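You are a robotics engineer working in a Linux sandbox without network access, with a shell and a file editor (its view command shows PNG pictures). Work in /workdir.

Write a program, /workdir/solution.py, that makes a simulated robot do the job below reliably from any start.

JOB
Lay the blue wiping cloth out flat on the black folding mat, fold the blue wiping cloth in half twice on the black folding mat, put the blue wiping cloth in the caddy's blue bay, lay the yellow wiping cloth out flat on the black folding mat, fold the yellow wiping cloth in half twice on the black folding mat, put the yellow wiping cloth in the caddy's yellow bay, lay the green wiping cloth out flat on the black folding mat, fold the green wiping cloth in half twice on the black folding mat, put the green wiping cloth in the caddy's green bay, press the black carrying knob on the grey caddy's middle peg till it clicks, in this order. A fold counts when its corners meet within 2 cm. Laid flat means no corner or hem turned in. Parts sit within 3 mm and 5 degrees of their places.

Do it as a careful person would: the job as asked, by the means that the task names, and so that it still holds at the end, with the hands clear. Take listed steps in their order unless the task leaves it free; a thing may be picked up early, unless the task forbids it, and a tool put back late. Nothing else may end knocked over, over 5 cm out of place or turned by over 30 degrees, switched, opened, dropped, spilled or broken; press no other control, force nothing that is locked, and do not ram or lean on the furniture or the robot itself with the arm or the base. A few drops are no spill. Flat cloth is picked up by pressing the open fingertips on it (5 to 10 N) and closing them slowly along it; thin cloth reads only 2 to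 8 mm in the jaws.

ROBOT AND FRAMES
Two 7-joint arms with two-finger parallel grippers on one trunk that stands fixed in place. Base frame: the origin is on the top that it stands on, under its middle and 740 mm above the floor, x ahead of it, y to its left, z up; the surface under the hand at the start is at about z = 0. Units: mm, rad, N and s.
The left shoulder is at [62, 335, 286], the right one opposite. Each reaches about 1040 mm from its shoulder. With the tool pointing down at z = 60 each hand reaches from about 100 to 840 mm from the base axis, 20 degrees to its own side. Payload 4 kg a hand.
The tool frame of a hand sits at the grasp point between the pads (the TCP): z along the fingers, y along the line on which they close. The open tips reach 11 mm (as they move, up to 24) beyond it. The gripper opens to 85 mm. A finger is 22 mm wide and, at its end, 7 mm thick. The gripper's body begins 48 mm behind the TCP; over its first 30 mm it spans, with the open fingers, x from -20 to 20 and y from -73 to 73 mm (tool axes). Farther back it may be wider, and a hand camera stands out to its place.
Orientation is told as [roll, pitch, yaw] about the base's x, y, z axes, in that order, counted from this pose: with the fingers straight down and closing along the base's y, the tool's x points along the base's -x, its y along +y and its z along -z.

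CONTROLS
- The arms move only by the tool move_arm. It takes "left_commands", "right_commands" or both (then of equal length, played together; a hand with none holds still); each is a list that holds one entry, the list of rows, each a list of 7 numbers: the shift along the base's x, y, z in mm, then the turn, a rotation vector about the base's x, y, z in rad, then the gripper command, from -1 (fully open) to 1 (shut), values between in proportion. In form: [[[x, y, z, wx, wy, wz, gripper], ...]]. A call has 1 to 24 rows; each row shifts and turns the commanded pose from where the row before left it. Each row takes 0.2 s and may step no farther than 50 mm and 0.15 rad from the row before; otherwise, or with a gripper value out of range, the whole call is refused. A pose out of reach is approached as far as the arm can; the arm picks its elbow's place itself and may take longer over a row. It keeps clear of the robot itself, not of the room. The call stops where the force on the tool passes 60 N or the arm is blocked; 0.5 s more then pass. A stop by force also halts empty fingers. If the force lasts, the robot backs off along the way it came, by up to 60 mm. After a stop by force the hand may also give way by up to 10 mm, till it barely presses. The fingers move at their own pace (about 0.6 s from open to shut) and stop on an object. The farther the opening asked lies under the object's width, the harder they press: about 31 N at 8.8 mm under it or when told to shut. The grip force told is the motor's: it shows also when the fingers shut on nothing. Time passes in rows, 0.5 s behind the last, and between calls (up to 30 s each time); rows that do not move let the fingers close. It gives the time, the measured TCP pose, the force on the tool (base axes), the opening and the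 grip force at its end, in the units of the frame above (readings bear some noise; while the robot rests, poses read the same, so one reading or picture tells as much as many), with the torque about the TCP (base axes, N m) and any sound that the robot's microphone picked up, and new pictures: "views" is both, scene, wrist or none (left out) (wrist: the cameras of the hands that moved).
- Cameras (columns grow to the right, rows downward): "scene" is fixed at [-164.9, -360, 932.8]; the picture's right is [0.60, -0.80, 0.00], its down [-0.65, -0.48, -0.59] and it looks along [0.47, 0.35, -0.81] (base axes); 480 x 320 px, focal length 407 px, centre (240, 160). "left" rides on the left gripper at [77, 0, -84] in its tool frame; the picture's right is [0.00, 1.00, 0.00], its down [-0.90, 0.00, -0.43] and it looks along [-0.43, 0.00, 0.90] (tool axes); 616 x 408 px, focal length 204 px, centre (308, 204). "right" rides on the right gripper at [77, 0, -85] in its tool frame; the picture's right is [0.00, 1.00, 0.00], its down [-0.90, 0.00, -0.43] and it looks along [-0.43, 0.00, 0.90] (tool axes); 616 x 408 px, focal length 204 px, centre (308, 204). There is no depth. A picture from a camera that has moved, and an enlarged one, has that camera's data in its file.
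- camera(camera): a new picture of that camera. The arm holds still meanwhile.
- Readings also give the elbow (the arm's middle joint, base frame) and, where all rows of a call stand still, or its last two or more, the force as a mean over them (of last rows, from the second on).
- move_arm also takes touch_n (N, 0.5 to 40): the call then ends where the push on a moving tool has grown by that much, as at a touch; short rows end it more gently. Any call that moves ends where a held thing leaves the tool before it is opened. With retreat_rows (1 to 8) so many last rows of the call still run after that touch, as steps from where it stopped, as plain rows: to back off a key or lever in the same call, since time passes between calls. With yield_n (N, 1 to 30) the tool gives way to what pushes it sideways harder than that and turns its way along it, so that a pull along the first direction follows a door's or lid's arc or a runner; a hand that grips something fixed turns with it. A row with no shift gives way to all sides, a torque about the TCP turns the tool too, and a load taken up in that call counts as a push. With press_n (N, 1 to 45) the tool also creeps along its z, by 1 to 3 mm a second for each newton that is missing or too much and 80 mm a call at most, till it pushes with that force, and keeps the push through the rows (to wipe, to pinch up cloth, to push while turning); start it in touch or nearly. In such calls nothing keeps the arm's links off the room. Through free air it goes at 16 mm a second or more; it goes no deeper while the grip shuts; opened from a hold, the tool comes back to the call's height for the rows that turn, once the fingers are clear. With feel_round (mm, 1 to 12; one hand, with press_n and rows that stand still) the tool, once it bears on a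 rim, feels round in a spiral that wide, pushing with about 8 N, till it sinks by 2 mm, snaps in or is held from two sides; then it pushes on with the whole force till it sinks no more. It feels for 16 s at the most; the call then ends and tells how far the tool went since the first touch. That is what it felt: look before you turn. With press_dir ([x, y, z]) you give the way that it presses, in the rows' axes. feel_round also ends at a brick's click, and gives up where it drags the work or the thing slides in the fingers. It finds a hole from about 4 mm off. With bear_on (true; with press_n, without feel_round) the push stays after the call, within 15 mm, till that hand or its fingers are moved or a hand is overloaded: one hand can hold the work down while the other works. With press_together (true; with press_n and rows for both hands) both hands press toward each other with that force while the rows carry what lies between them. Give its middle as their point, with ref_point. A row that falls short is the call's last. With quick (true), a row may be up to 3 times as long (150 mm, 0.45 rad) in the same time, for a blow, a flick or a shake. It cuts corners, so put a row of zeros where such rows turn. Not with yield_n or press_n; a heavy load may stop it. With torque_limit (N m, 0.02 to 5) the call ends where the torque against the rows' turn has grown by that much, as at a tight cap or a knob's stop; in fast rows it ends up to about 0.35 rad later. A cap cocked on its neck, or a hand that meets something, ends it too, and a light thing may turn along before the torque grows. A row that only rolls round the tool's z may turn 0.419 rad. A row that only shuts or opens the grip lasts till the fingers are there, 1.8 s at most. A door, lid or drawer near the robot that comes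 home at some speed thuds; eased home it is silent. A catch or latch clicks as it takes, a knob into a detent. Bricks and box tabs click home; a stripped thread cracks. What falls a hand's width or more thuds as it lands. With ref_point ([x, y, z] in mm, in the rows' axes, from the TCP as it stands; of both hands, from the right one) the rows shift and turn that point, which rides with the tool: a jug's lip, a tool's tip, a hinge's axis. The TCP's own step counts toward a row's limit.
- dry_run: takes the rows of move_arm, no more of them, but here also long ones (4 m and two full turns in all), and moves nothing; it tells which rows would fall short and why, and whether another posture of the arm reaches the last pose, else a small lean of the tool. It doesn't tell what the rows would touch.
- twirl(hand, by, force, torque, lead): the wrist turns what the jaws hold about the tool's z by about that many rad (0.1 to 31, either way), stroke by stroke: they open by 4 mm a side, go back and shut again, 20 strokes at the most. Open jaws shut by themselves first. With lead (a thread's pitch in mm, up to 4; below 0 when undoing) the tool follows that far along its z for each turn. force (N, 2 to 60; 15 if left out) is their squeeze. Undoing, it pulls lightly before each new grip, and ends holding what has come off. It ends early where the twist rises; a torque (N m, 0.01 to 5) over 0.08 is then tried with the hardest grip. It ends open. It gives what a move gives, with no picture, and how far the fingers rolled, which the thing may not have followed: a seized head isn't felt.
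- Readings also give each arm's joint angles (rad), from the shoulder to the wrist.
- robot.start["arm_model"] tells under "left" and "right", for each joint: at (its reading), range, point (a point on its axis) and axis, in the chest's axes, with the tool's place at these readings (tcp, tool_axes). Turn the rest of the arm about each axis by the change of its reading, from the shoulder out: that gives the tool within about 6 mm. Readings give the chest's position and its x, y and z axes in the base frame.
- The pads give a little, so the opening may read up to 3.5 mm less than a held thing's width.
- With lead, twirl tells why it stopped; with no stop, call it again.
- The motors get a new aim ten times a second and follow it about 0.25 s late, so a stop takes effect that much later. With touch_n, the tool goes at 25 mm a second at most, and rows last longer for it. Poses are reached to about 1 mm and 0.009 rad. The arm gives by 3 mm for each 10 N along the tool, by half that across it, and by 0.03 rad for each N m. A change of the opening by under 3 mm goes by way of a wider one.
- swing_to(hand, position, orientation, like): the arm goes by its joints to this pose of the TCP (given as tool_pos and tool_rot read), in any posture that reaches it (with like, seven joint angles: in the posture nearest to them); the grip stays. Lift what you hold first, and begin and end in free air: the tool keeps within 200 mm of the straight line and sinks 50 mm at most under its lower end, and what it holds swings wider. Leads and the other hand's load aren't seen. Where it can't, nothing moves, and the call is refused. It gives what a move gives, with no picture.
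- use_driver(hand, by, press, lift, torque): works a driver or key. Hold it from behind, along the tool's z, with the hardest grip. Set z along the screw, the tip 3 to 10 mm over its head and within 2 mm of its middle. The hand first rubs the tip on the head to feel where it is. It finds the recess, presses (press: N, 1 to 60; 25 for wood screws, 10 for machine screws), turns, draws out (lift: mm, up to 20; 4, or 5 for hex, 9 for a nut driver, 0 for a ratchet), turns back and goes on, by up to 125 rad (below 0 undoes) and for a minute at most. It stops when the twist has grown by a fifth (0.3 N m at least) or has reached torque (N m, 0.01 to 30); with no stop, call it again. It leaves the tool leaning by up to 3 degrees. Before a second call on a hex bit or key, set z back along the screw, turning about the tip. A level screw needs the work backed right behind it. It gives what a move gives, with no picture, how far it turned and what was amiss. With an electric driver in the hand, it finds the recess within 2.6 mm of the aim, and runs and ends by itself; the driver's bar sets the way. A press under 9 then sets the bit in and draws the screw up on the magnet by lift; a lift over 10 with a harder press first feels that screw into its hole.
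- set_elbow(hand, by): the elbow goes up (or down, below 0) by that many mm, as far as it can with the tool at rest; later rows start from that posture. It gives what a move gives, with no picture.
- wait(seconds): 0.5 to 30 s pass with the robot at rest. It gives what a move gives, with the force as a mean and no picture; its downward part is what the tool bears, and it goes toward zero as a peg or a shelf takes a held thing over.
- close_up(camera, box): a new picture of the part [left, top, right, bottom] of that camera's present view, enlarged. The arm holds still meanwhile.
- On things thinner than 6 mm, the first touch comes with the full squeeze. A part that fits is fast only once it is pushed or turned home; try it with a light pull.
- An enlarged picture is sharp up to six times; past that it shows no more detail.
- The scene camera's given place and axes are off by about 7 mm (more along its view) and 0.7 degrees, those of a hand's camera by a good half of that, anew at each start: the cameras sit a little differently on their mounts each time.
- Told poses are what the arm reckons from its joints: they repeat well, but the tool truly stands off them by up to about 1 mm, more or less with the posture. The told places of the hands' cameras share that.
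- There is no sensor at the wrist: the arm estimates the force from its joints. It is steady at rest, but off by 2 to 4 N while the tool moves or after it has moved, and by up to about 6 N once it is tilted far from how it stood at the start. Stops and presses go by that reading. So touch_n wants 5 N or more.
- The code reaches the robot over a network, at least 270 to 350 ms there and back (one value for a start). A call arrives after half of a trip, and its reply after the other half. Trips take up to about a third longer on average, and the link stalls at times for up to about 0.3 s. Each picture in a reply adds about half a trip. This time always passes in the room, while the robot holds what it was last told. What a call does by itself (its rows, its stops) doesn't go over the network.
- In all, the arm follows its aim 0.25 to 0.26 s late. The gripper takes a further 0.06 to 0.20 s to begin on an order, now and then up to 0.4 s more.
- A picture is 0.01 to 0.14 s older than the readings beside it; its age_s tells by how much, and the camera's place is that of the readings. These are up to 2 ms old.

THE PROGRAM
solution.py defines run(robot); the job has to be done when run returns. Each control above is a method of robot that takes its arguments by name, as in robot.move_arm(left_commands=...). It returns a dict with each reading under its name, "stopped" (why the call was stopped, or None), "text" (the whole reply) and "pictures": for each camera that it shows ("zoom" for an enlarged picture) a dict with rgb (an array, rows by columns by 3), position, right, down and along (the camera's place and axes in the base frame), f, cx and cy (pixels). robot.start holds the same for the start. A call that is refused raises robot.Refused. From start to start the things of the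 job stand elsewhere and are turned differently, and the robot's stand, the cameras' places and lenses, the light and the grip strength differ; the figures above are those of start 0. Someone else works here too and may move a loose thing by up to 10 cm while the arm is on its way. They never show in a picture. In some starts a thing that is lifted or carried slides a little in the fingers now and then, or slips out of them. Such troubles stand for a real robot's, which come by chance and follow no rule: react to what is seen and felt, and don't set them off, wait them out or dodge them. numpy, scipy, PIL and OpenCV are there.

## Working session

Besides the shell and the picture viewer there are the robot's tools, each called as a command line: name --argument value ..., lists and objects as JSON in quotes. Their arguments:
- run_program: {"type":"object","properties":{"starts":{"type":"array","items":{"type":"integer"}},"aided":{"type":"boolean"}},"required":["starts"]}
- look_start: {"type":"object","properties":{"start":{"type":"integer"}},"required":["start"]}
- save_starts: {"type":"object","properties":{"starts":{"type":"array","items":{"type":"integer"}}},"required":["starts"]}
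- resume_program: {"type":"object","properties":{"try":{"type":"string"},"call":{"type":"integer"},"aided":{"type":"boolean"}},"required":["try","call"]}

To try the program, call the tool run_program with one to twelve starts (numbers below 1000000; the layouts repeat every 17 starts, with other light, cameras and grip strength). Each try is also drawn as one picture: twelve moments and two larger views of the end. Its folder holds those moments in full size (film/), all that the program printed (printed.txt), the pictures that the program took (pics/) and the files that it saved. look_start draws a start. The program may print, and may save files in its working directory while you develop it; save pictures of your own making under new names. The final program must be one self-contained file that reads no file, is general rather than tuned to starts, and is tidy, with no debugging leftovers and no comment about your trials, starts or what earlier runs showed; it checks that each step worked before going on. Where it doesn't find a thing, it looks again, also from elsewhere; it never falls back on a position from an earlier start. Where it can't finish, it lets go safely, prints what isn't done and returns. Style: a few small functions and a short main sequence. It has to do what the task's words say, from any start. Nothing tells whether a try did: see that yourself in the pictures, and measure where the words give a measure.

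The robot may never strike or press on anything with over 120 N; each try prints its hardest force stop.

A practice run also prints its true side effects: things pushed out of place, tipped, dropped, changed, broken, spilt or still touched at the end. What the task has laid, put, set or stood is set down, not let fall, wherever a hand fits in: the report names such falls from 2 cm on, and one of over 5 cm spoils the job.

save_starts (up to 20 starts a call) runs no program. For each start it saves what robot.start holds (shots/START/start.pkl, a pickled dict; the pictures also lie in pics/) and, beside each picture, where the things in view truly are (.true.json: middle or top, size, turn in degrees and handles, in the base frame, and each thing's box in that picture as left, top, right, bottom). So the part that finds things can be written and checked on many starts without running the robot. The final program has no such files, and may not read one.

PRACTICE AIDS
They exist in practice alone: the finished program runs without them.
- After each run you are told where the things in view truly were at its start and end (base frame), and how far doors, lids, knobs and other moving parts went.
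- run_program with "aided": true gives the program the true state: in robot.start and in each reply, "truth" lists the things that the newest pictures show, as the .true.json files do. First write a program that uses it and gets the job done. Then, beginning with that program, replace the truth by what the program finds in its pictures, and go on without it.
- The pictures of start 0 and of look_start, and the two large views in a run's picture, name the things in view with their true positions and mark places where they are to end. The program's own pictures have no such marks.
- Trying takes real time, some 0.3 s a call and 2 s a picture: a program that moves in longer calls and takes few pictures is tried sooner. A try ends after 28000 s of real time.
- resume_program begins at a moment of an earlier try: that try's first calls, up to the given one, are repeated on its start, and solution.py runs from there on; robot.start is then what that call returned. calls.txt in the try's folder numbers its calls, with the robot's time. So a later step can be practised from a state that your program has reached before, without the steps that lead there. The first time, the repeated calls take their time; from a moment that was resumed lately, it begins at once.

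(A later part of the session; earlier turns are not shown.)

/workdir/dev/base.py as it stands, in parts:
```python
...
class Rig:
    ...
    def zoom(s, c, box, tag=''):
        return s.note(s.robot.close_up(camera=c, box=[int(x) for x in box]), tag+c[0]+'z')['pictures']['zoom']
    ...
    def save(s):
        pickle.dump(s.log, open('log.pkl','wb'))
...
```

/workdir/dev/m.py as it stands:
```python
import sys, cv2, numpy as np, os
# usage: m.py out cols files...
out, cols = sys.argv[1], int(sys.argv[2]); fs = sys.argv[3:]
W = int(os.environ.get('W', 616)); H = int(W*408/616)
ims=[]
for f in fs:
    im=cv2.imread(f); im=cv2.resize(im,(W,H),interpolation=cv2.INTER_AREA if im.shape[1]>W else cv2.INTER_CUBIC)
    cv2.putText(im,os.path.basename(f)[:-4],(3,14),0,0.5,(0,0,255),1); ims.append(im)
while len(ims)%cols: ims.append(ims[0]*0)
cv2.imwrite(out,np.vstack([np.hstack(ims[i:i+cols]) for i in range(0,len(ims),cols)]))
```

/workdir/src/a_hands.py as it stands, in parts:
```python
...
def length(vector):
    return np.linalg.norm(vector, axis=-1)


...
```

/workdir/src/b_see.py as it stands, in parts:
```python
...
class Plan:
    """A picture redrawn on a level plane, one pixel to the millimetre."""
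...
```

View /workdir/v/a.png

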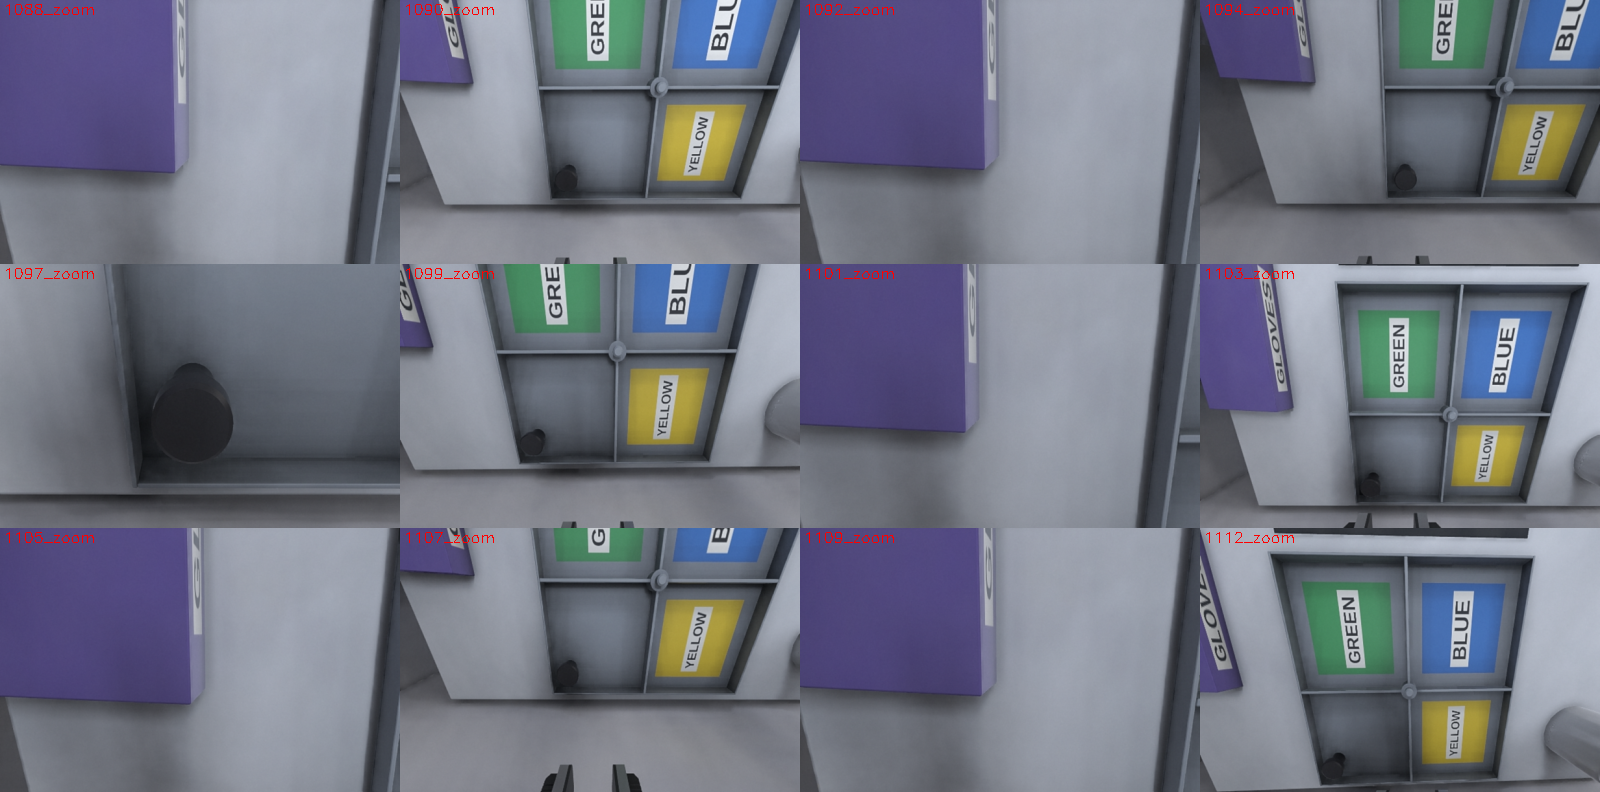

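```bash
cd /workdir; W=200 python3 dev/m.py v/b.png 9 $(ls runs/111_start111/pics/*zoom.png | sort -t/ -k4 -n | tail -99); W=200 python3 dev/m.py v/c.png 9 $(ls runs/111_start116/pics/*zoom.png | sort -t/ -k4 -n | tail -99); cat runs/111_start115/pics/1097_zoom.json; cat > dev/kn.py <<'E'
import sys,json,glob,numpy as np,cv2
sys.path.insert(0,'.')
from PIL import Image
import solution as S
from solution import *
def load(p):
    j=json.load(open(p[:-4]+'.json')); d={k:np.array(v,float) if isinstance(v,list) else v for k,v in j.items()}; d['rgb']=np.array(Image.open(p).convert('RGB')); return d
E
ls dev; grep -n "def load" -A8 dev/*.py | head -40; sed -n 1,188p solution.py
```

```text
{"position": [495.4, 300.6, 226.2], "right": [-1.0, -0.0045, 0.0018], "down": [-0.0019, 0.7035, 0.7107], "along": [-0.0044, 0.7107, -0.7035], "f": 603.1, "cx": 305.0, "cy": 508.5, "age_s": 0.04}base.py
build.sh
crop.py
data.py
e1.py
e10.py
e100.py
e101.py
e103.py
e106.py
e11.py
e110.py
e12.py
e13.py
e14.py
e15.py
e16.py
e17.py
e18.py
e19.py
e2.py
e20.py
e21.py
e22.py
e23.py
e24.py
e25.py
e3.py
e35.py
e36.py
e37.py
e38.py
e39.py
e4.py
e40.py
e41.py
e42.py
e43.py
e46.py
e47.py
e48.py
e5.py
e51.py
e52.py
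e53.py
e54.py
e55.py
e57.py
e58.py
e59.py
e6.py
e60.py
e61.py
e62.py
e63.py
e64.py
e65.py
e68.py
e69.py
e7.py
e70.py
e74.py
e75.py
e76.py
e77.py
e78.py
e8.py
e80.py
e81.py
e82.py
e83.py
e86.py
e87.py
e9.py
e97.py
e99.py
ed.py
final.py
full.py
h.py
k.py
kn.py
l2.sh
last.sh
lay.py
lib.py
lint.py
m.py
montage.py
n.py
one.py
p.py
proxy.py
r.py
res.py
s.sh
show.sh
skip.py
sum.py
t1.py
t10.py
t11.py
t12.py
t13.py
t14.py
t15.py
t16.py
t17.py
t18.py
t19.py
t2.py
t20.py
t21.py
t22.py
t23.py
t24.py
t25.py
t26.py
t27.py
t3.py
t30.py
t31.py
t32.py
t33.py
t34.py
t35.py
t36.py
t37.py
t38.py
t39.py
t4.py
t40.py
t41.py
t42.py
t43.py
t44.py
t45.py
t46.py
t47.py
t48.py
t49.py
t5.py
t50.py
t51.py
t52.py
t6.py
t7.py
t8.py
t9.py
txt.py
vars.py
vis.py
x.sh
y.sh
z.sh
zs.py
dev/kn.py:6:def load(p):
dev/kn.py-7-    j=json.load(open(p[:-4]+'.json')); d={k:np.array(v,float) if isinstance(v,list) else v for k,v in j.items()}; d['rgb']=np.array(Image.open(p).convert('RGB')); return d
"""Lays out, folds and stows three wiping cloths, then presses the carrying knob onto the caddy."""
import contextlib
import itertools
import re

import cv2
import numpy as np
from scipy.ndimage import gaussian_filter1d
from scipy.signal import find_peaks
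from scipy.spatial.transform import Rotation

HANDS = ("left", "right")
SIGN = {"left": 1, "right": -1}
SHOULDER = {hand: np.array([62.0, 335.0 * SIGN[hand], 286.0]) for hand in HANDS}
TIP = 24.0  # from the grasp point to the shut fingertips
WRIST = 334.0  # from the fingertips to the wrist joint
NEAREST = 256.0  # how near the wrist can come to its shoulder
UPPER_ARM, FOREARM = 465.0, 350.0  # the left upper arm may not lean back
WRIST_LIMIT = 625.0, 298.0  # a wrist farther ahead or farther left brings the arm to a wall of the room
CAMERA = np.array([-77.0, 0.0, 109.0])  # a hand's camera from its fingertips, at yaw 0
CAMERA_AXES = np.array([[0, 1, 0], [0.903, 0, 0.43], [0.43, 0, -0.903]])
SIDE = 245.0  # of a cloth
FOLD_LINE = 395.0  # how far ahead a fold must lie for both hands to lean over it
WALL = 38.0  # height of the caddy's walls
HUES = {"blue": (195, 240), "yellow": (40, 70), "green": (105, 165)}
ROUNDS = 20  # looks and corrections to get a cloth flat
ATTEMPTS = 5  # to get a cloth flat, folded and stowed
X, Y = np.eye(2)
QUARTER = np.pi / 2


class Failed(Exception):
    """A step could not be done."""


class Missed(Failed):
    """The fingers did not get or keep their hold."""


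class Stuck(Exception):
    """The same trouble keeps coming back, so that it is no use or not safe to go on."""


def length(vector):
    return np.linalg.norm(vector, axis=-1)


def unit(vector):
    return vector / max(length(vector), 1e-9)


def cross(a, b):
    return a[..., 0] * b[..., 1] - a[..., 1] * b[..., 0]


def across(vector):
    return np.array([-vector[1], vector[0]])


def bearing(vector):
    return np.arctan2(vector[1], vector[0])


def heading(angle):
    return np.array([np.cos(angle), np.sin(angle)])


# ---------------------------------------------------------------- moving
# A pose is [x, y, z of the fingertips, yaw, lean along x, lean along y, gap between the fingers].

def attitude(pose):
    return Rotation.from_rotvec([pose[5], -pose[4], 0]) * Rotation.from_euler("z", pose[3])


def behind(pose, distance):
    """The point on the tool's axis that far behind the fingertips."""
    return pose[:3] + attitude(pose).apply([0, 0, distance])


def shortening(gap):
    """How much shorter the open fingers are than the shut ones."""
    return 13.5 * (gap / 85) ** 2.7


def within_reach(hand, pose):
    """The pose, leaning as far as it must to keep the arm off the room's walls and the wrist off the shoulder."""
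    def cramped():
        wrist = behind(pose, WRIST) - SHOULDER[hand]
        return length(wrist) < NEAREST or (hand == "left" and length(wrist - (0, 0, UPPER_ARM)) < FOREARM)

    pose = pose.copy()
    while (behind(pose, WRIST)[:2] > WRIST_LIMIT).any():
        pose[4:6] += 0.005 * (behind(pose, WRIST)[:2] > WRIST_LIMIT)
    while cramped():
        pose[4:6] += 0.005 * unit((SHOULDER[hand] - behind(pose, WRIST))[:2])
    return pose


def wrist_turn(hand, place, yaw):
    """How far the wrist is from the start of its one full turn."""
    return SIGN[hand] * (yaw - bearing(place - SHOULDER[hand][:2])) % (2 * np.pi)


def wrist_yaw(hand, place, yaw):
    """The same yaw, counted within the wrist's one full turn."""
    return bearing(place - SHOULDER[hand][:2]) + SIGN[hand] * wrist_turn(hand, place, yaw)


class Hands:
    """Moves the hands through poses and takes pictures with their cameras."""

    def __init__(self, robot):
        self.robot, self.reading, self.clicked, self.stops = robot, robot.start, False, 0
        self.aim = {hand: np.array([0, 0, 0, 0, 0, 0, 85.0]) for hand in HANDS}
        self.aim = {hand: self.measured(hand) for hand in HANDS}
        self.camera_error = {hand: np.zeros((2, 3)) for hand in HANDS}  # as it shows from afar, and more near by

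    def measured(self, hand):
        turn = Rotation.from_euler("xyz", self.reading[hand + "_tool_rot"])
        axis = turn.apply([0, 0, -1])
        lean = unit(axis[:2]) * np.arccos(min(1.0, -axis[2]))
        yaw = (Rotation.from_rotvec([-lean[1], lean[0], 0]) * turn).as_rotvec()[2]
        yaw += 2 * np.pi * np.round((self.aim[hand][3] - yaw) / (2 * np.pi))
        return np.r_[self.reading[hand + "_tool_pos"] + TIP * axis, yaw, lean, self.aim[hand][6]]

    def place(self, hand):
        return self.aim[hand][:2].copy()

    def opening(self, hand):
        return self.reading[hand + "_opening"]

    def holding(self, which):
        return all(self.opening(hand) > 0.35 and self.reading[hand + "_finger_force"] > 0.45 for hand in which)

    def to(self, hand, place=None, z=None, yaw=None, lean=None, gap=None):
        """The hand's pose with some of its parts replaced."""
        pose = self.aim[hand].copy()
        for part, value in ((slice(0, 2), place), (2, z), (3, yaw), (slice(4, 6), lean), (6, gap)):
            if value is not None:
                pose[part] = value
        return pose

    def move(self, paths, step=45.0, least=1, **options):
        """Takes each hand through its list of poses, in rows of at most step mm."""
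        fast = step > 50
        tracks = {hand: [self.measured(hand)] for hand in paths}
        for goals in zip(*paths.values()):
            legs = np.array([goal - tracks[hand][-1] for hand, goal in zip(paths, goals)])
            turn = (abs(legs[:, 3]) + length(legs[:, 4:6])).max() / (0.3 if fast else 0.11)
            count = int(np.ceil(max(least, turn, length(legs[:, :3]).max() / step)))
            for hand, goal in zip(paths, goals):
                tracks[hand] += list(np.linspace(tracks[hand][-1], goal, count + 1)[1:])
        rows = {}
        for hand, track in tracks.items():
            track = track[:1] + [within_reach(hand, pose) for pose in track[1:]]
            rows[hand + "_commands"] = [
                np.r_[behind(b, TIP) - behind(a, TIP), (attitude(b) * attitude(a).inv()).as_rotvec(),
                      np.clip(1 - b[6] / 42.5, -1, 1)].tolist() for a, b in zip(track, track[1:])]
        for first in range(0, len(track) - 1, 24):
            part = {name: [every[first:first + 24]] for name, every in rows.items()}
            self.reading = self.robot.move_arm(**part, **options, **({"quick": True} if fast else {}))
            self.clicked |= bool(re.search(r"heard:.*(snap|click)", self.reading["text"]))
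            if self.reading["stopped"]:
                break
        arrived = True
        for hand in paths:
            self.aim[hand] = paths[hand][-1].copy()
            reached = self.measured(hand)[:3]
            if "press_n" in options or self.reading["stopped"] or length(reached - self.aim[hand][:3]) > 12:
                self.aim[hand][:3], arrived = reached, False
        if self.reading["stopped"] and not options and "left the tool" not in self.reading["stopped"]:
            self.aim.update({hand: self.measured(hand) for hand in paths})
            self.stops += 1
            raise (Failed if self.stops < 4 else Stuck)(f"a move was stopped: {self.reading['stopped']}")
        return arrived

    def swing(self, hand, place, z, yaw):
        """Goes there by the joints, with the elbow up."""
        like = [-SIGN[hand] * bearing(place - SHOULDER[hand][:2]), 0.4, 0, 1.6, 0, 1.2,
                np.pi - wrist_turn(hand, place, yaw)]
        goal = self.to(hand, place, z, wrist_yaw(hand, place, yaw), lean=0)
        pose = within_reach(hand, goal)
        self.reading = self.robot.swing_to(hand=hand, position=behind(pose, TIP).tolist(),
                                           orientation=attitude(pose).as_euler("xyz").tolist(),
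                                           like=[float(angle) for angle in like])
        self.aim[hand] = goal

    def travel(self, hand, place, z, yaw, gap=None, lean=0):
```

View /workdir/v/b.png

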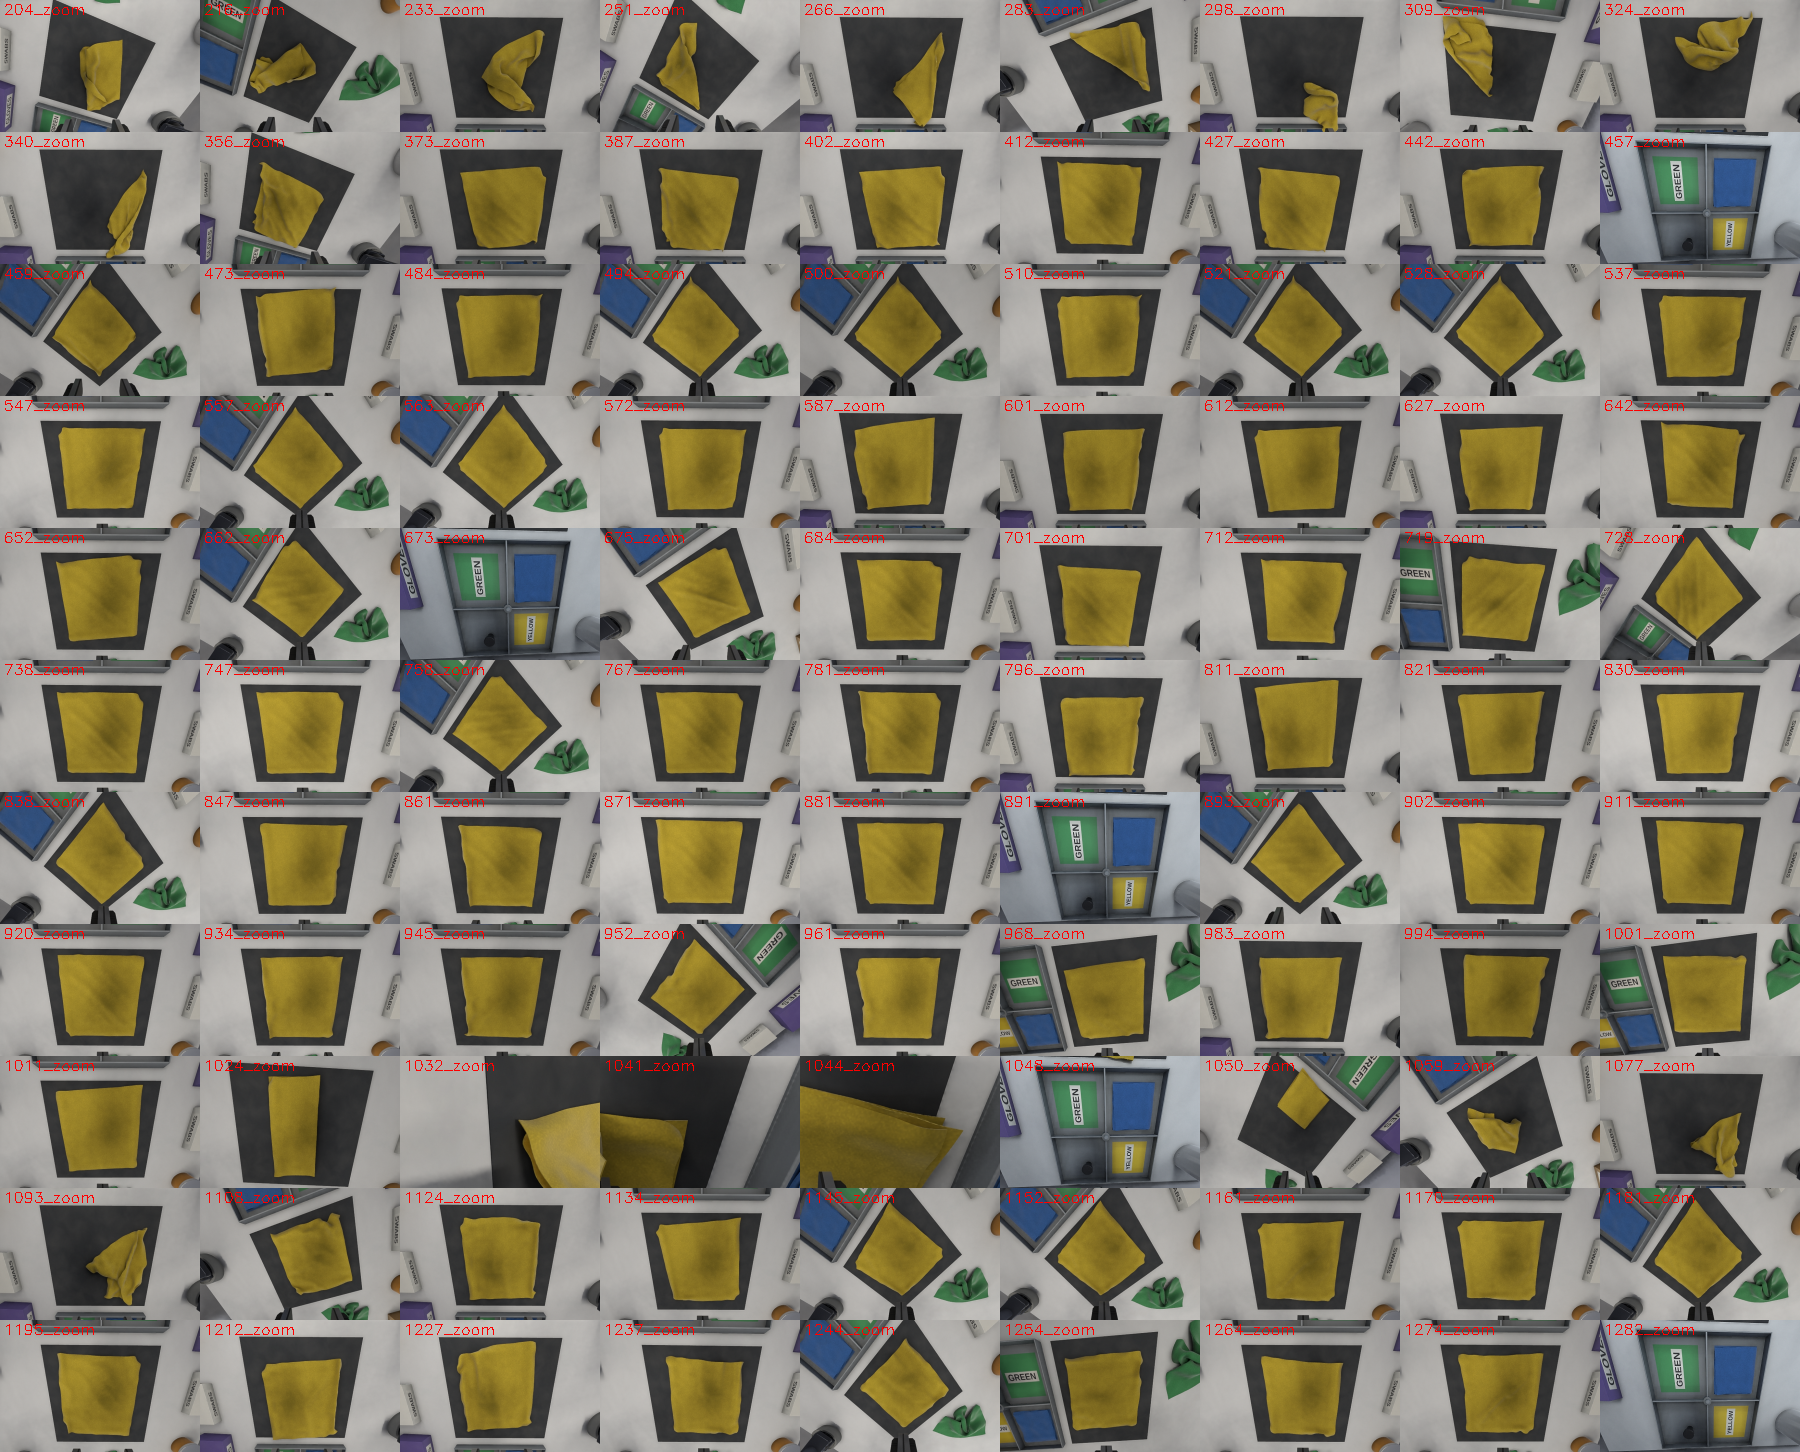

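View /workdir/v/c.png

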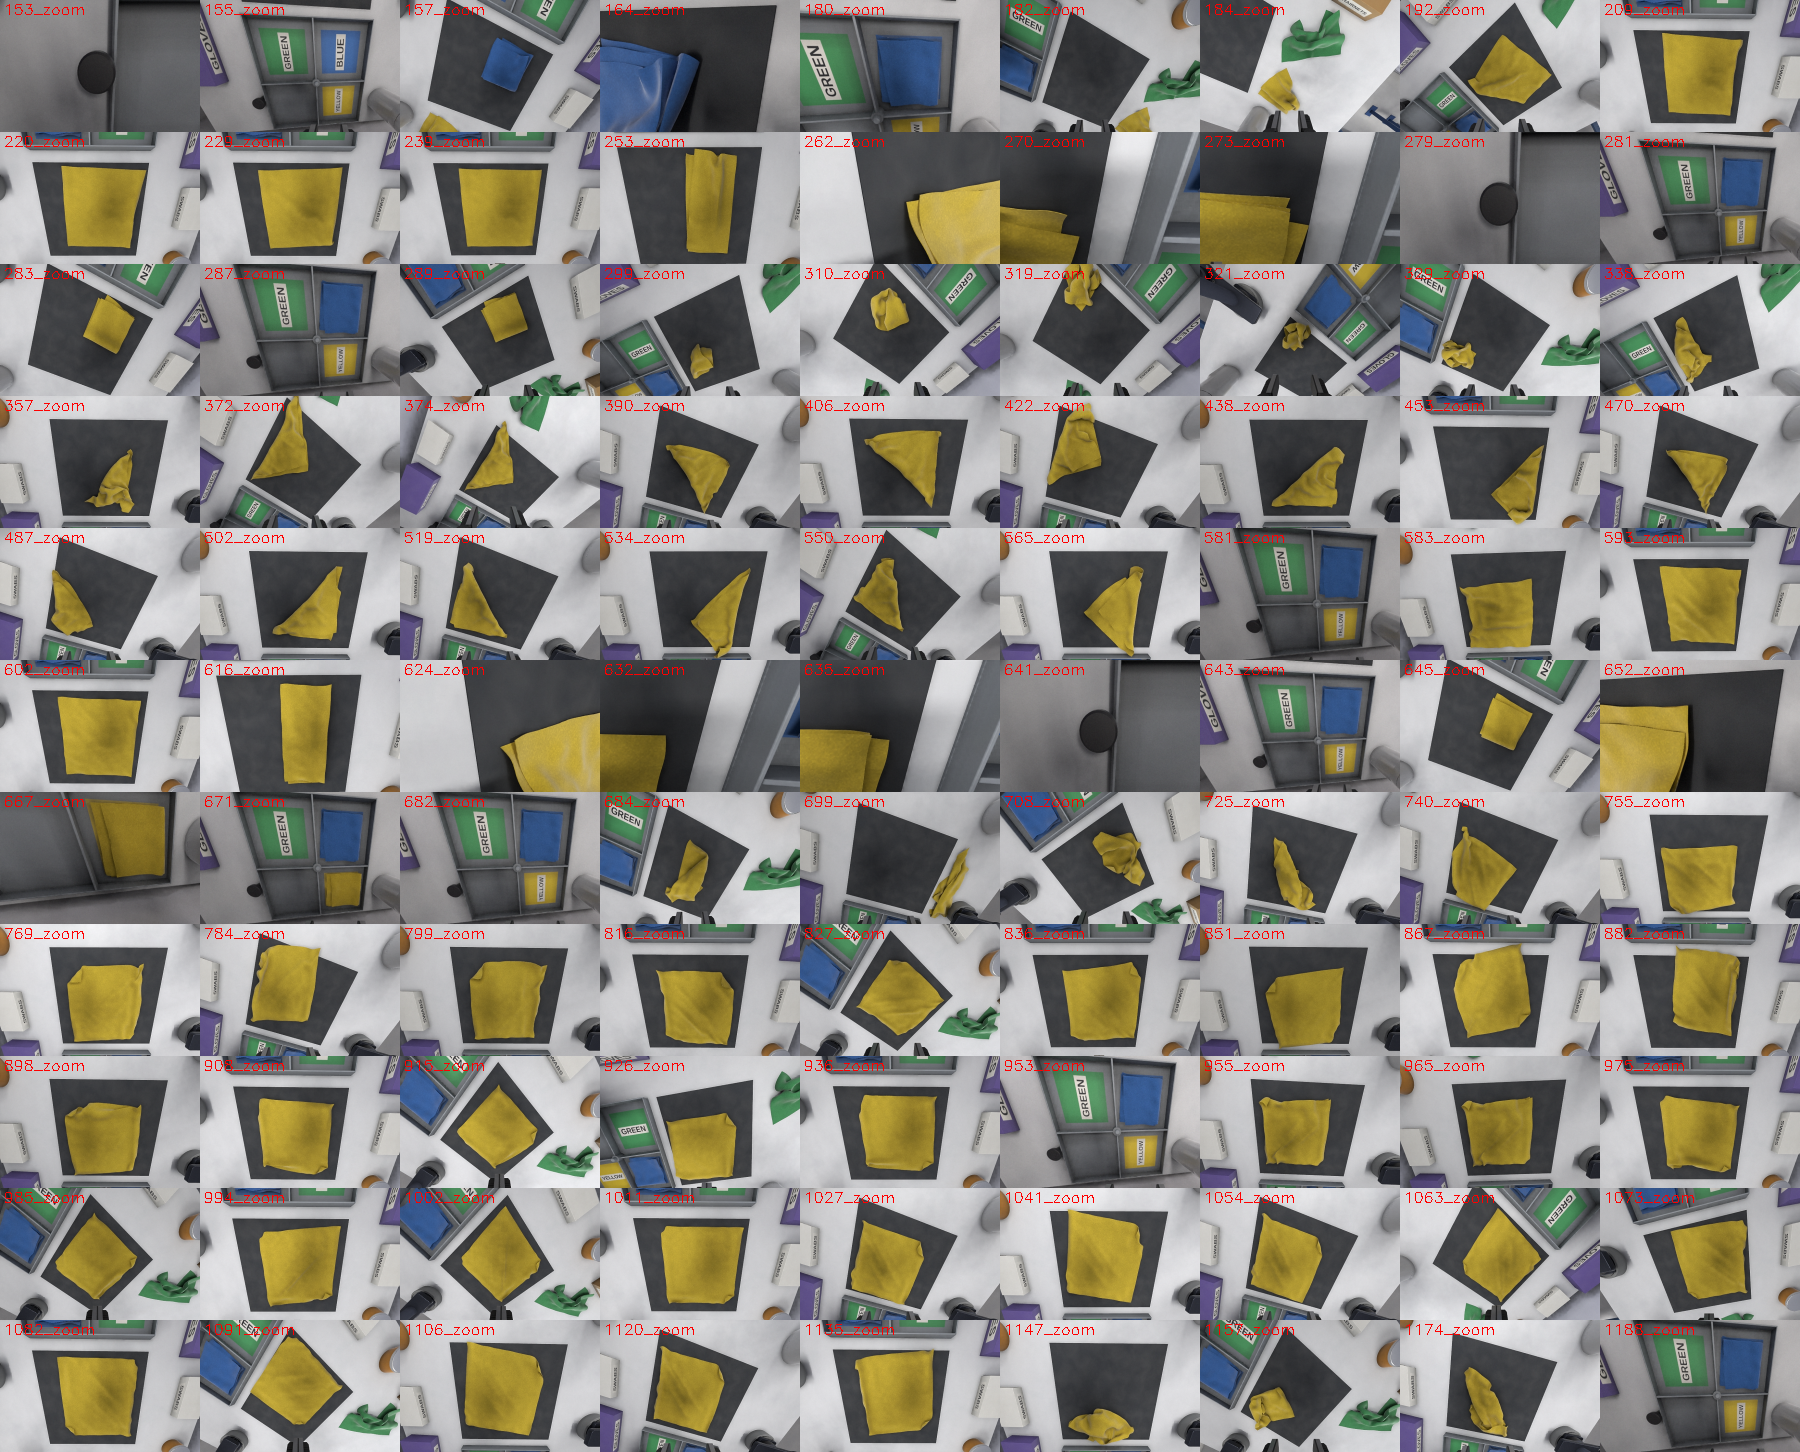

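```bash
cd /workdir; cat >> dev/kn.py <<'E'
K={108:(474,357),109:(475,313),110:(510,385),111:(424,351),112:(480,354),113:(423,280),114:(417,306),115:(493,373),116:(490,304),117:(409,321),118:(377,332),119:(510,359)}
def score(plan,radius,k=0.02):
    light = cv2.GaussianBlur(np.log(plan.rgb.mean(2) + 10), (0, 0), 0.7)
    slope = np.dstack(np.gradient(light)[::-1]); st = length(slope) + 1e-9
    strength, sc = plan.seen / (1 + (k / st) ** 3), 0.0
    for way in map(heading, np.linspace(0, 2 * np.pi, 24, endpoint=False)):
        edge = strength * (slope @ way / st) ** 11
        sc += cv2.warpAffine(edge, np.c_[np.eye(2), -radius * way], edge.shape) / 24
    return cv2.GaussianBlur(sc, (0, 0), 0.8)
def pics(s):
    for p in sorted(glob.glob(f'runs/111_start{s}/pics/*zoom.png'),key=lambda p:int(p.split('/')[-1].split('_')[0])):
        j=json.load(open(p[:-4]+'.json')); pos=np.array(j['position'])
        if pos[1]>150 and pos[0]>370 and (215<pos[2]<245 or pos[2]>360): yield p,pos
if __name__=='__main__':
  tiles=[]
  for s,k in K.items():
    k=np.array(k,float); n=0
    for p,pos in list(pics(s))[:22 if s==115 else 4]:
        near=pos[2]<300
        c=(k if length(pos[:2]+(0,60)-k)<70 else pos[:2]+(0,10)) if near else np.array([420.,260]); half=55 if near else 230
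        plan=Plan(load(p),c,half,z=51); sc=score(plan,18.5)
        d=length(plan.points-k); i=np.unravel_index(np.where(d<20,sc,-1).argmax(),sc.shape); o=np.unravel_index(np.where(d>=20,sc,-1).argmax(),sc.shape)
        sat=cv2.blur(plan.saturation,(15,15)); val=cv2.blur(plan.value,(15,15))/np.percentile(plan.value[plan.seen],75)
        print(s,p.split('/')[-1][:5],'near' if near else 'far ','knob %.2f'%sc[i],np.round(plan.points[i]-k),'sat %.2f val %.2f'%(sat[i],val[i]),'| other %.2f'%sc[o],np.round(plan.points[o]),'sat %.2f val %.2f'%(sat[o],val[o]), ([round(float(score(plan,r).max()),2) for r in (17.5,19.5,20.5)] if near else ''))
        if near and c is k and n==0: n=1; tiles.append(cv2.resize(np.uint8(np.clip(plan.rgb*1.8,0,255)),None,fx=2.4,fy=2.4))
  while len(tiles)%6: tiles.append(tiles[0]*0)
  Image.fromarray(np.vstack([np.hstack(tiles[i:i+6]) for i in range(0,len(tiles),6)])).save('v/k.png')
E
time python3 dev/kn.py; for r in runs/10[0-9]_* runs/110_* runs/111_*; do echo $r $(stat -c %y $r/calls.txt | cut -c12-19) $(tail -1 $r/calls.txt | cut -c1-30); done | tail -42
```

```text
108 031_z near knob 0.00 [-126. -173.] sat 0.26 val 1.14 | other 0.26 [382. 265.] sat 0.01 val 0.76 [0.26, 0.25, 0.24]
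108 165_z far  knob 0.59 [-6. -6.] sat 0.05 val 0.18 | other 0.33 [609. 225.] sat 0.34 val 0.66 
108 168_z near knob 0.80 [-3. -1.] sat 0.05 val 0.35 | other 0.32 [496. 374.] sat 0.05 val 0.38 [0.84, 0.67, 0.54]
109 031_z near knob 0.00 [-124. -128.] sat 0.28 val 1.15 | other 0.25 [386. 264.] sat 0.01 val 0.78 [0.25, 0.26, 0.25]
109 143_z far  knob 0.64 [ 0. -3.] sat 0.06 val 0.21 | other 0.33 [615. 226.] sat 0.35 val 0.65 
109 145_z near knob 0.88 [ 1. -1.] sat 0.05 val 0.45 | other 0.23 [500. 327.] sat 0.07 val 0.46 [0.7, 0.77, 0.58]
109 266_z near knob 0.87 [ 1. -1.] sat 0.05 val 0.45 | other 0.25 [502. 324.] sat 0.06 val 0.48 [0.67, 0.77, 0.58]
110 030_z near knob 0.00 [-149. -199.] sat 0.06 val 1.04 | other 0.27 [392. 265.] sat 0.01 val 0.79 [0.26, 0.26, 0.26]
110 199_z far  knob 0.37 [ 8. -2.] sat 0.05 val 0.21 | other 0.34 [624. 227.] sat 0.35 val 0.68 
110 201_z near knob 0.56 [ 5. -2.] sat 0.03 val 0.34 | other 0.19 [525. 368.] sat 0.03 val 0.43 [0.62, 0.51, 0.46]
110 203_z far  knob 0.41 [ 9. -2.] sat 0.04 val 0.25 | other 0.39 [508. 365.] sat 0.08 val 0.18 
runs/105_start82 00:00:00 361 997.2 s close_up
runs/105_start84 00:00:00 875 2130.3 s close_up
runs/105_start87 00:00:00 624 1776.2 s close_up
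runs/105_start88 00:00:00 690 1902.3 s close_up
runs/105_start89 00:00:00 564 1534.4 s close_up
runs/105_start90 00:00:00 561 1528.3 s close_up
runs/105_start91 00:00:00 407 1056.5 s move_arm
runs/105_start92 00:00:00 743 2104.3 s close_up
runs/105_start93 00:00:00 373 1039.5 s close_up
runs/105_start94 00:00:00 376 1049.2 s close_up
runs/105_start95 00:00:00 392 1123.7 s close_up
runs/105_start97 00:00:00 648 1765.3 s close_up
runs/106_start2046 00:00:00 45 99.0 s close_up
runs/106_start2063 00:00:00 45 95.2 s close_up
runs/106_start2080 00:00:00 45 91.1 s close_up
runs/106_start2097 00:00:00 45 98.3 s close_up
runs/106_start2114 00:00:00 39 83.4 s move_arm
runs/106_start2148 00:00:00 11 21.7 s move_arm
runs/106_start2165 00:00:00 11 23.6 s move_arm
runs/106_start2182 00:00:00 11 22.5 s move_arm
runs/106_start2216 00:00:00 11 21.7 s move_arm
runs/106_start2233 00:00:00 11 22.5 s move_arm
runs/107_start84 00:00:00 107 281.9 s close_up
runs/108_start84 00:00:00 115 293.3 s close_up
runs/109_start2165 00:00:00 120 273.6 s close_up
runs/109_start2182 00:00:00 94 222.9 s close_up
runs/109_start2199 00:00:00 95 220.6 s close_up
runs/109_start2216 00:00:00 86 173.9 s close_up
runs/109_start2233 00:00:00 101 207.0 s close_up
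runs/110_start84 00:00:00 143 359.2 s close_up
runs/111_start108 00:00:00 291 823.1 s close_up
runs/111_start109 00:00:00 471 1273.2 s move_arm
runs/111_start110 00:00:00 532 1463.7 s move_arm
runs/111_start111 00:00:00 1210 3127.8 s close_up
runs/111_start112 00:00:00 376 1040.5 s move_arm
runs/111_start113 00:00:00 370 1025.7 s move_arm
runs/111_start114 00:00:00 431 1181.0 s move_arm
runs/111_start115 00:00:00 1042 2721.9 s close_up
runs/111_start116 00:00:00 1118 3047.5 s close_up
runs/111_start117 00:00:00 460 1272.5 s move_arm
runs/111_start118 00:00:00 389 1076.3 s move_arm
runs/111_start119 00:00:00 468 1315.9 s move_armTraceback (most recent call last):
  File "/workdir/dev/kn.py", line 30, in <module>
    sat=cv2.blur(plan.saturation,(15,15)); val=cv2.blur(plan.value,(15,15))/np.percentile(plan.value[plan.seen],75)
                                                                            ~~~~~~~~~~~~~^^^^^^^^^^^^^^^^^^^^^^^^^^
    return _quantile_unchecked(
        a, q, axis, out, overwrite_input, method, keepdims, weights)
    return _ureduce(a,
                    func=_quantile_ureduce_func,
    ...<5 lines>...
                    overwrite_input=overwrite_input,
                    method=method)
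    r = func(a, **kwargs)
    result = _quantile(arr,
                       quantiles=q,
    ...<2 lines>...
                       out=out,
                       weights=wgt)
    slices_having_nans = np.isnan(arr[-1, ...])
                                  ~~~^^^^^^^^^
IndexError: index -1 is out of bounds for axis 0 with size 0

real	0m3.955s
user	0m3.699s
sys	0m0.322s
```

View /workdir/v/k.png

```text
The path /workdir/v/k.png does not exist. Please provide a valid path.
```

```bash
cd /workdir; sed -i 's/plan=Plan(load(p),c,half,z=51); sc=score(plan,18.5)/plan=Plan(load(p),c,half,z=51); sc=score(plan,18.5)\n        if not plan.seen.any() or int(p.split("\/")[-1].split("_")[0])<40: continue/' dev/kn.py; python3 dev/kn.py | tail -n +8
```

```text
110 203_z far  knob 0.41 [ 9. -2.] sat 0.04 val 0.25 | other 0.39 [508. 365.] sat 0.08 val 0.18 
111 137_z far  knob 0.46 [-3. -4.] sat 0.07 val 0.21 | other 0.36 [614. 224.] sat 0.35 val 0.69 
111 139_z near knob 0.89 [-4. -4.] sat 0.04 val 0.42 | other 0.20 [437. 369.] sat 0.06 val 0.57 [0.75, 0.84, 0.66]
112 154_z far  knob 0.52 [-2. -1.] sat 0.04 val 0.20 | other 0.33 [614. 230.] sat 0.34 val 0.69 
112 156_z near knob 0.88 [-1. -1.] sat 0.05 val 0.38 | other 0.25 [498. 372.] sat 0.03 val 0.43 [0.79, 0.79, 0.6]
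112 280_z near knob 0.87 [-1.  0.] sat 0.05 val 0.38 | other 0.25 [499. 362.] sat 0.03 val 0.39 [0.79, 0.79, 0.6]
113 131_z far  knob 0.72 [0. 0.] sat 0.03 val 0.29 | other 0.30 [223. 266.] sat 0.03 val 0.41 
114 186_z far  knob 0.71 [-4.  3.] sat 0.04 val 0.23 | other 0.33 [337. 389.] sat 0.03 val 0.38 
114 188_z near knob 0.89 [-5.  3.] sat 0.04 val 0.54 | other 0.21 [384. 273.] sat 0.01 val 0.98 [0.65, 0.83, 0.64]
114 323_z near knob 0.90 [-5.  3.] sat 0.04 val 0.53 | other 0.21 [384. 273.] sat 0.01 val 0.97 [0.67, 0.83, 0.62]
115 240_z far  knob 0.33 [ -3. -17.] sat 0.06 val 0.19 | other 0.32 [621. 227.] sat 0.33 val 0.67 
115 242_z near knob 0.39 [8. 2.] sat 0.05 val 0.31 | other 0.27 [512. 381.] sat 0.05 val 0.27 [0.39, 0.48, 0.52]
115 244_z far  knob 0.33 [ 4. -3.] sat 0.03 val 0.26 | other 0.30 [231. 373.] sat 0.04 val 0.24 
115 246_z near knob 0.36 [ 4. -3.] sat 0.04 val 0.34 | other 0.27 [507. 358.] sat 0.03 val 0.38 [0.4, 0.38, 0.47]
115 250_z near knob 0.41 [7. 2.] sat 0.05 val 0.31 | other 0.25 [504. 356.] sat 0.03 val 0.37 [0.36, 0.48, 0.49]
115 257_z far  knob 0.28 [ -4. -11.] sat 0.04 val 0.23 | other 0.40 [620. 230.] sat 0.34 val 0.69 
115 261_z far  knob 0.31 [13. 12.] sat 0.05 val 0.21 | other 0.38 [624. 232.] sat 0.32 val 0.75 
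115 265_z far  knob 0.38 [ 5. -2.] sat 0.03 val 0.30 | other 0.35 [631. 231.] sat 0.31 val 0.84 
115 267_z near knob 0.37 [ 4. -3.] sat 0.04 val 0.35 | other 0.26 [510. 384.] sat 0.04 val 0.31 [0.4, 0.39, 0.47]
115 269_z far  knob 0.34 [-4. -8.] sat 0.03 val 0.28 | other 0.42 [617. 232.] sat 0.34 val 0.69 
115 273_z far  knob 0.32 [8. 3.] sat 0.04 val 0.21 | other 0.33 [625. 230.] sat 0.31 val 0.71 
115 278_z far  knob 0.39 [7. 2.] sat 0.03 val 0.24 | other 0.40 [624. 232.] sat 0.32 val 0.75 
115 280_z near knob 0.40 [ 4. -3.] sat 0.04 val 0.34 | other 0.28 [507. 358.] sat 0.03 val 0.38 [0.41, 0.37, 0.44]
115 283_z far  knob 0.29 [ 4. -4.] sat 0.03 val 0.24 | other 0.41 [618. 229.] sat 0.34 val 0.64 
115 560_z far  knob 0.34 [ -5. -15.] sat 0.05 val 0.21 | other 0.38 [618. 229.] sat 0.34 val 0.64 
115 790_z far  knob 0.29 [ -5. -16.] sat 0.05 val 0.22 | other 0.38 [617. 228.] sat 0.34 val 0.64 
115 983_z far  knob 0.34 [ -5. -16.] sat 0.04 val 0.21 | other 0.37 [618. 229.] sat 0.34 val 0.64 
115 1070_ far  knob 0.39 [ -4. -16.] sat 0.05 val 0.20 | other 0.36 [621. 227.] sat 0.33 val 0.67 
115 1072_ near knob 0.40 [7. 2.] sat 0.05 val 0.30 | other 0.25 [512. 381.] sat 0.06 val 0.26 [0.39, 0.5, 0.51]
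115 1074_ far  knob 0.34 [ 5. -3.] sat 0.04 val 0.26 | other 0.33 [509. 353.] sat 0.09 val 0.21 
115 1076_ near knob 0.38 [ 4. -3.] sat 0.04 val 0.33 | other 0.29 [507. 358.] sat 0.03 val 0.38 [0.42, 0.39, 0.48]
116 153_z near knob 0.76 [ 3. -5.] sat 0.03 val 0.37 | other 0.13 [466. 263.] sat 0.01 val 0.77 [0.72, 0.7, 0.59]
116 279_z near knob 0.76 [ 3. -5.] sat 0.03 val 0.39 | other 0.13 [466. 336.] sat 0.03 val 0.74 [0.7, 0.69, 0.58]
116 641_z near knob 0.75 [ 3. -4.] sat 0.03 val 0.39 | other 0.13 [466. 348.] sat 0.03 val 0.69 [0.69, 0.69, 0.57]
117 231_z far  knob 0.69 [ 2. -2.] sat 0.03 val 0.23 | other 0.34 [619. 227.] sat 0.35 val 0.66 
117 233_z near knob 0.90 [ 0. -1.] sat 0.06 val 0.45 | other 0.16 [428. 329.] sat 0.04 val 0.51 [0.62, 0.87, 0.68]
117 347_z near knob 0.89 [ 0. -1.] sat 0.06 val 0.46 | other 0.16 [426. 334.] sat 0.04 val 0.52 [0.59, 0.85, 0.64]
118 131_z far  knob 0.47 [-5.  7.] sat 0.03 val 0.27 | other 0.34 [610. 234.] sat 0.34 val 0.69 
118 133_z near knob 0.68 [-4.  3.] sat 0.06 val 0.37 | other 0.26 [377. 358.] sat 0.05 val 0.37 [0.49, 0.68, 0.53]
118 259_z near knob 0.70 [-5.  3.] sat 0.06 val 0.38 | other 0.26 [377. 358.] sat 0.05 val 0.38 [0.49, 0.69, 0.55]
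119 261_z far  knob 0.52 [-5. -9.] sat 0.04 val 0.25 | other 0.34 [611. 222.] sat 0.35 val 0.71 
119 263_z near knob 0.72 [-3. -5.] sat 0.03 val 0.34 | other 0.26 [507. 379.] sat 0.05 val 0.38 [0.75, 0.6, 0.49]
119 366_z near knob 0.73 [-3. -5.] sat 0.04 val 0.34 | other 0.24 [506. 379.] sat 0.04 val 0.40 [0.76, 0.65, 0.53]
```

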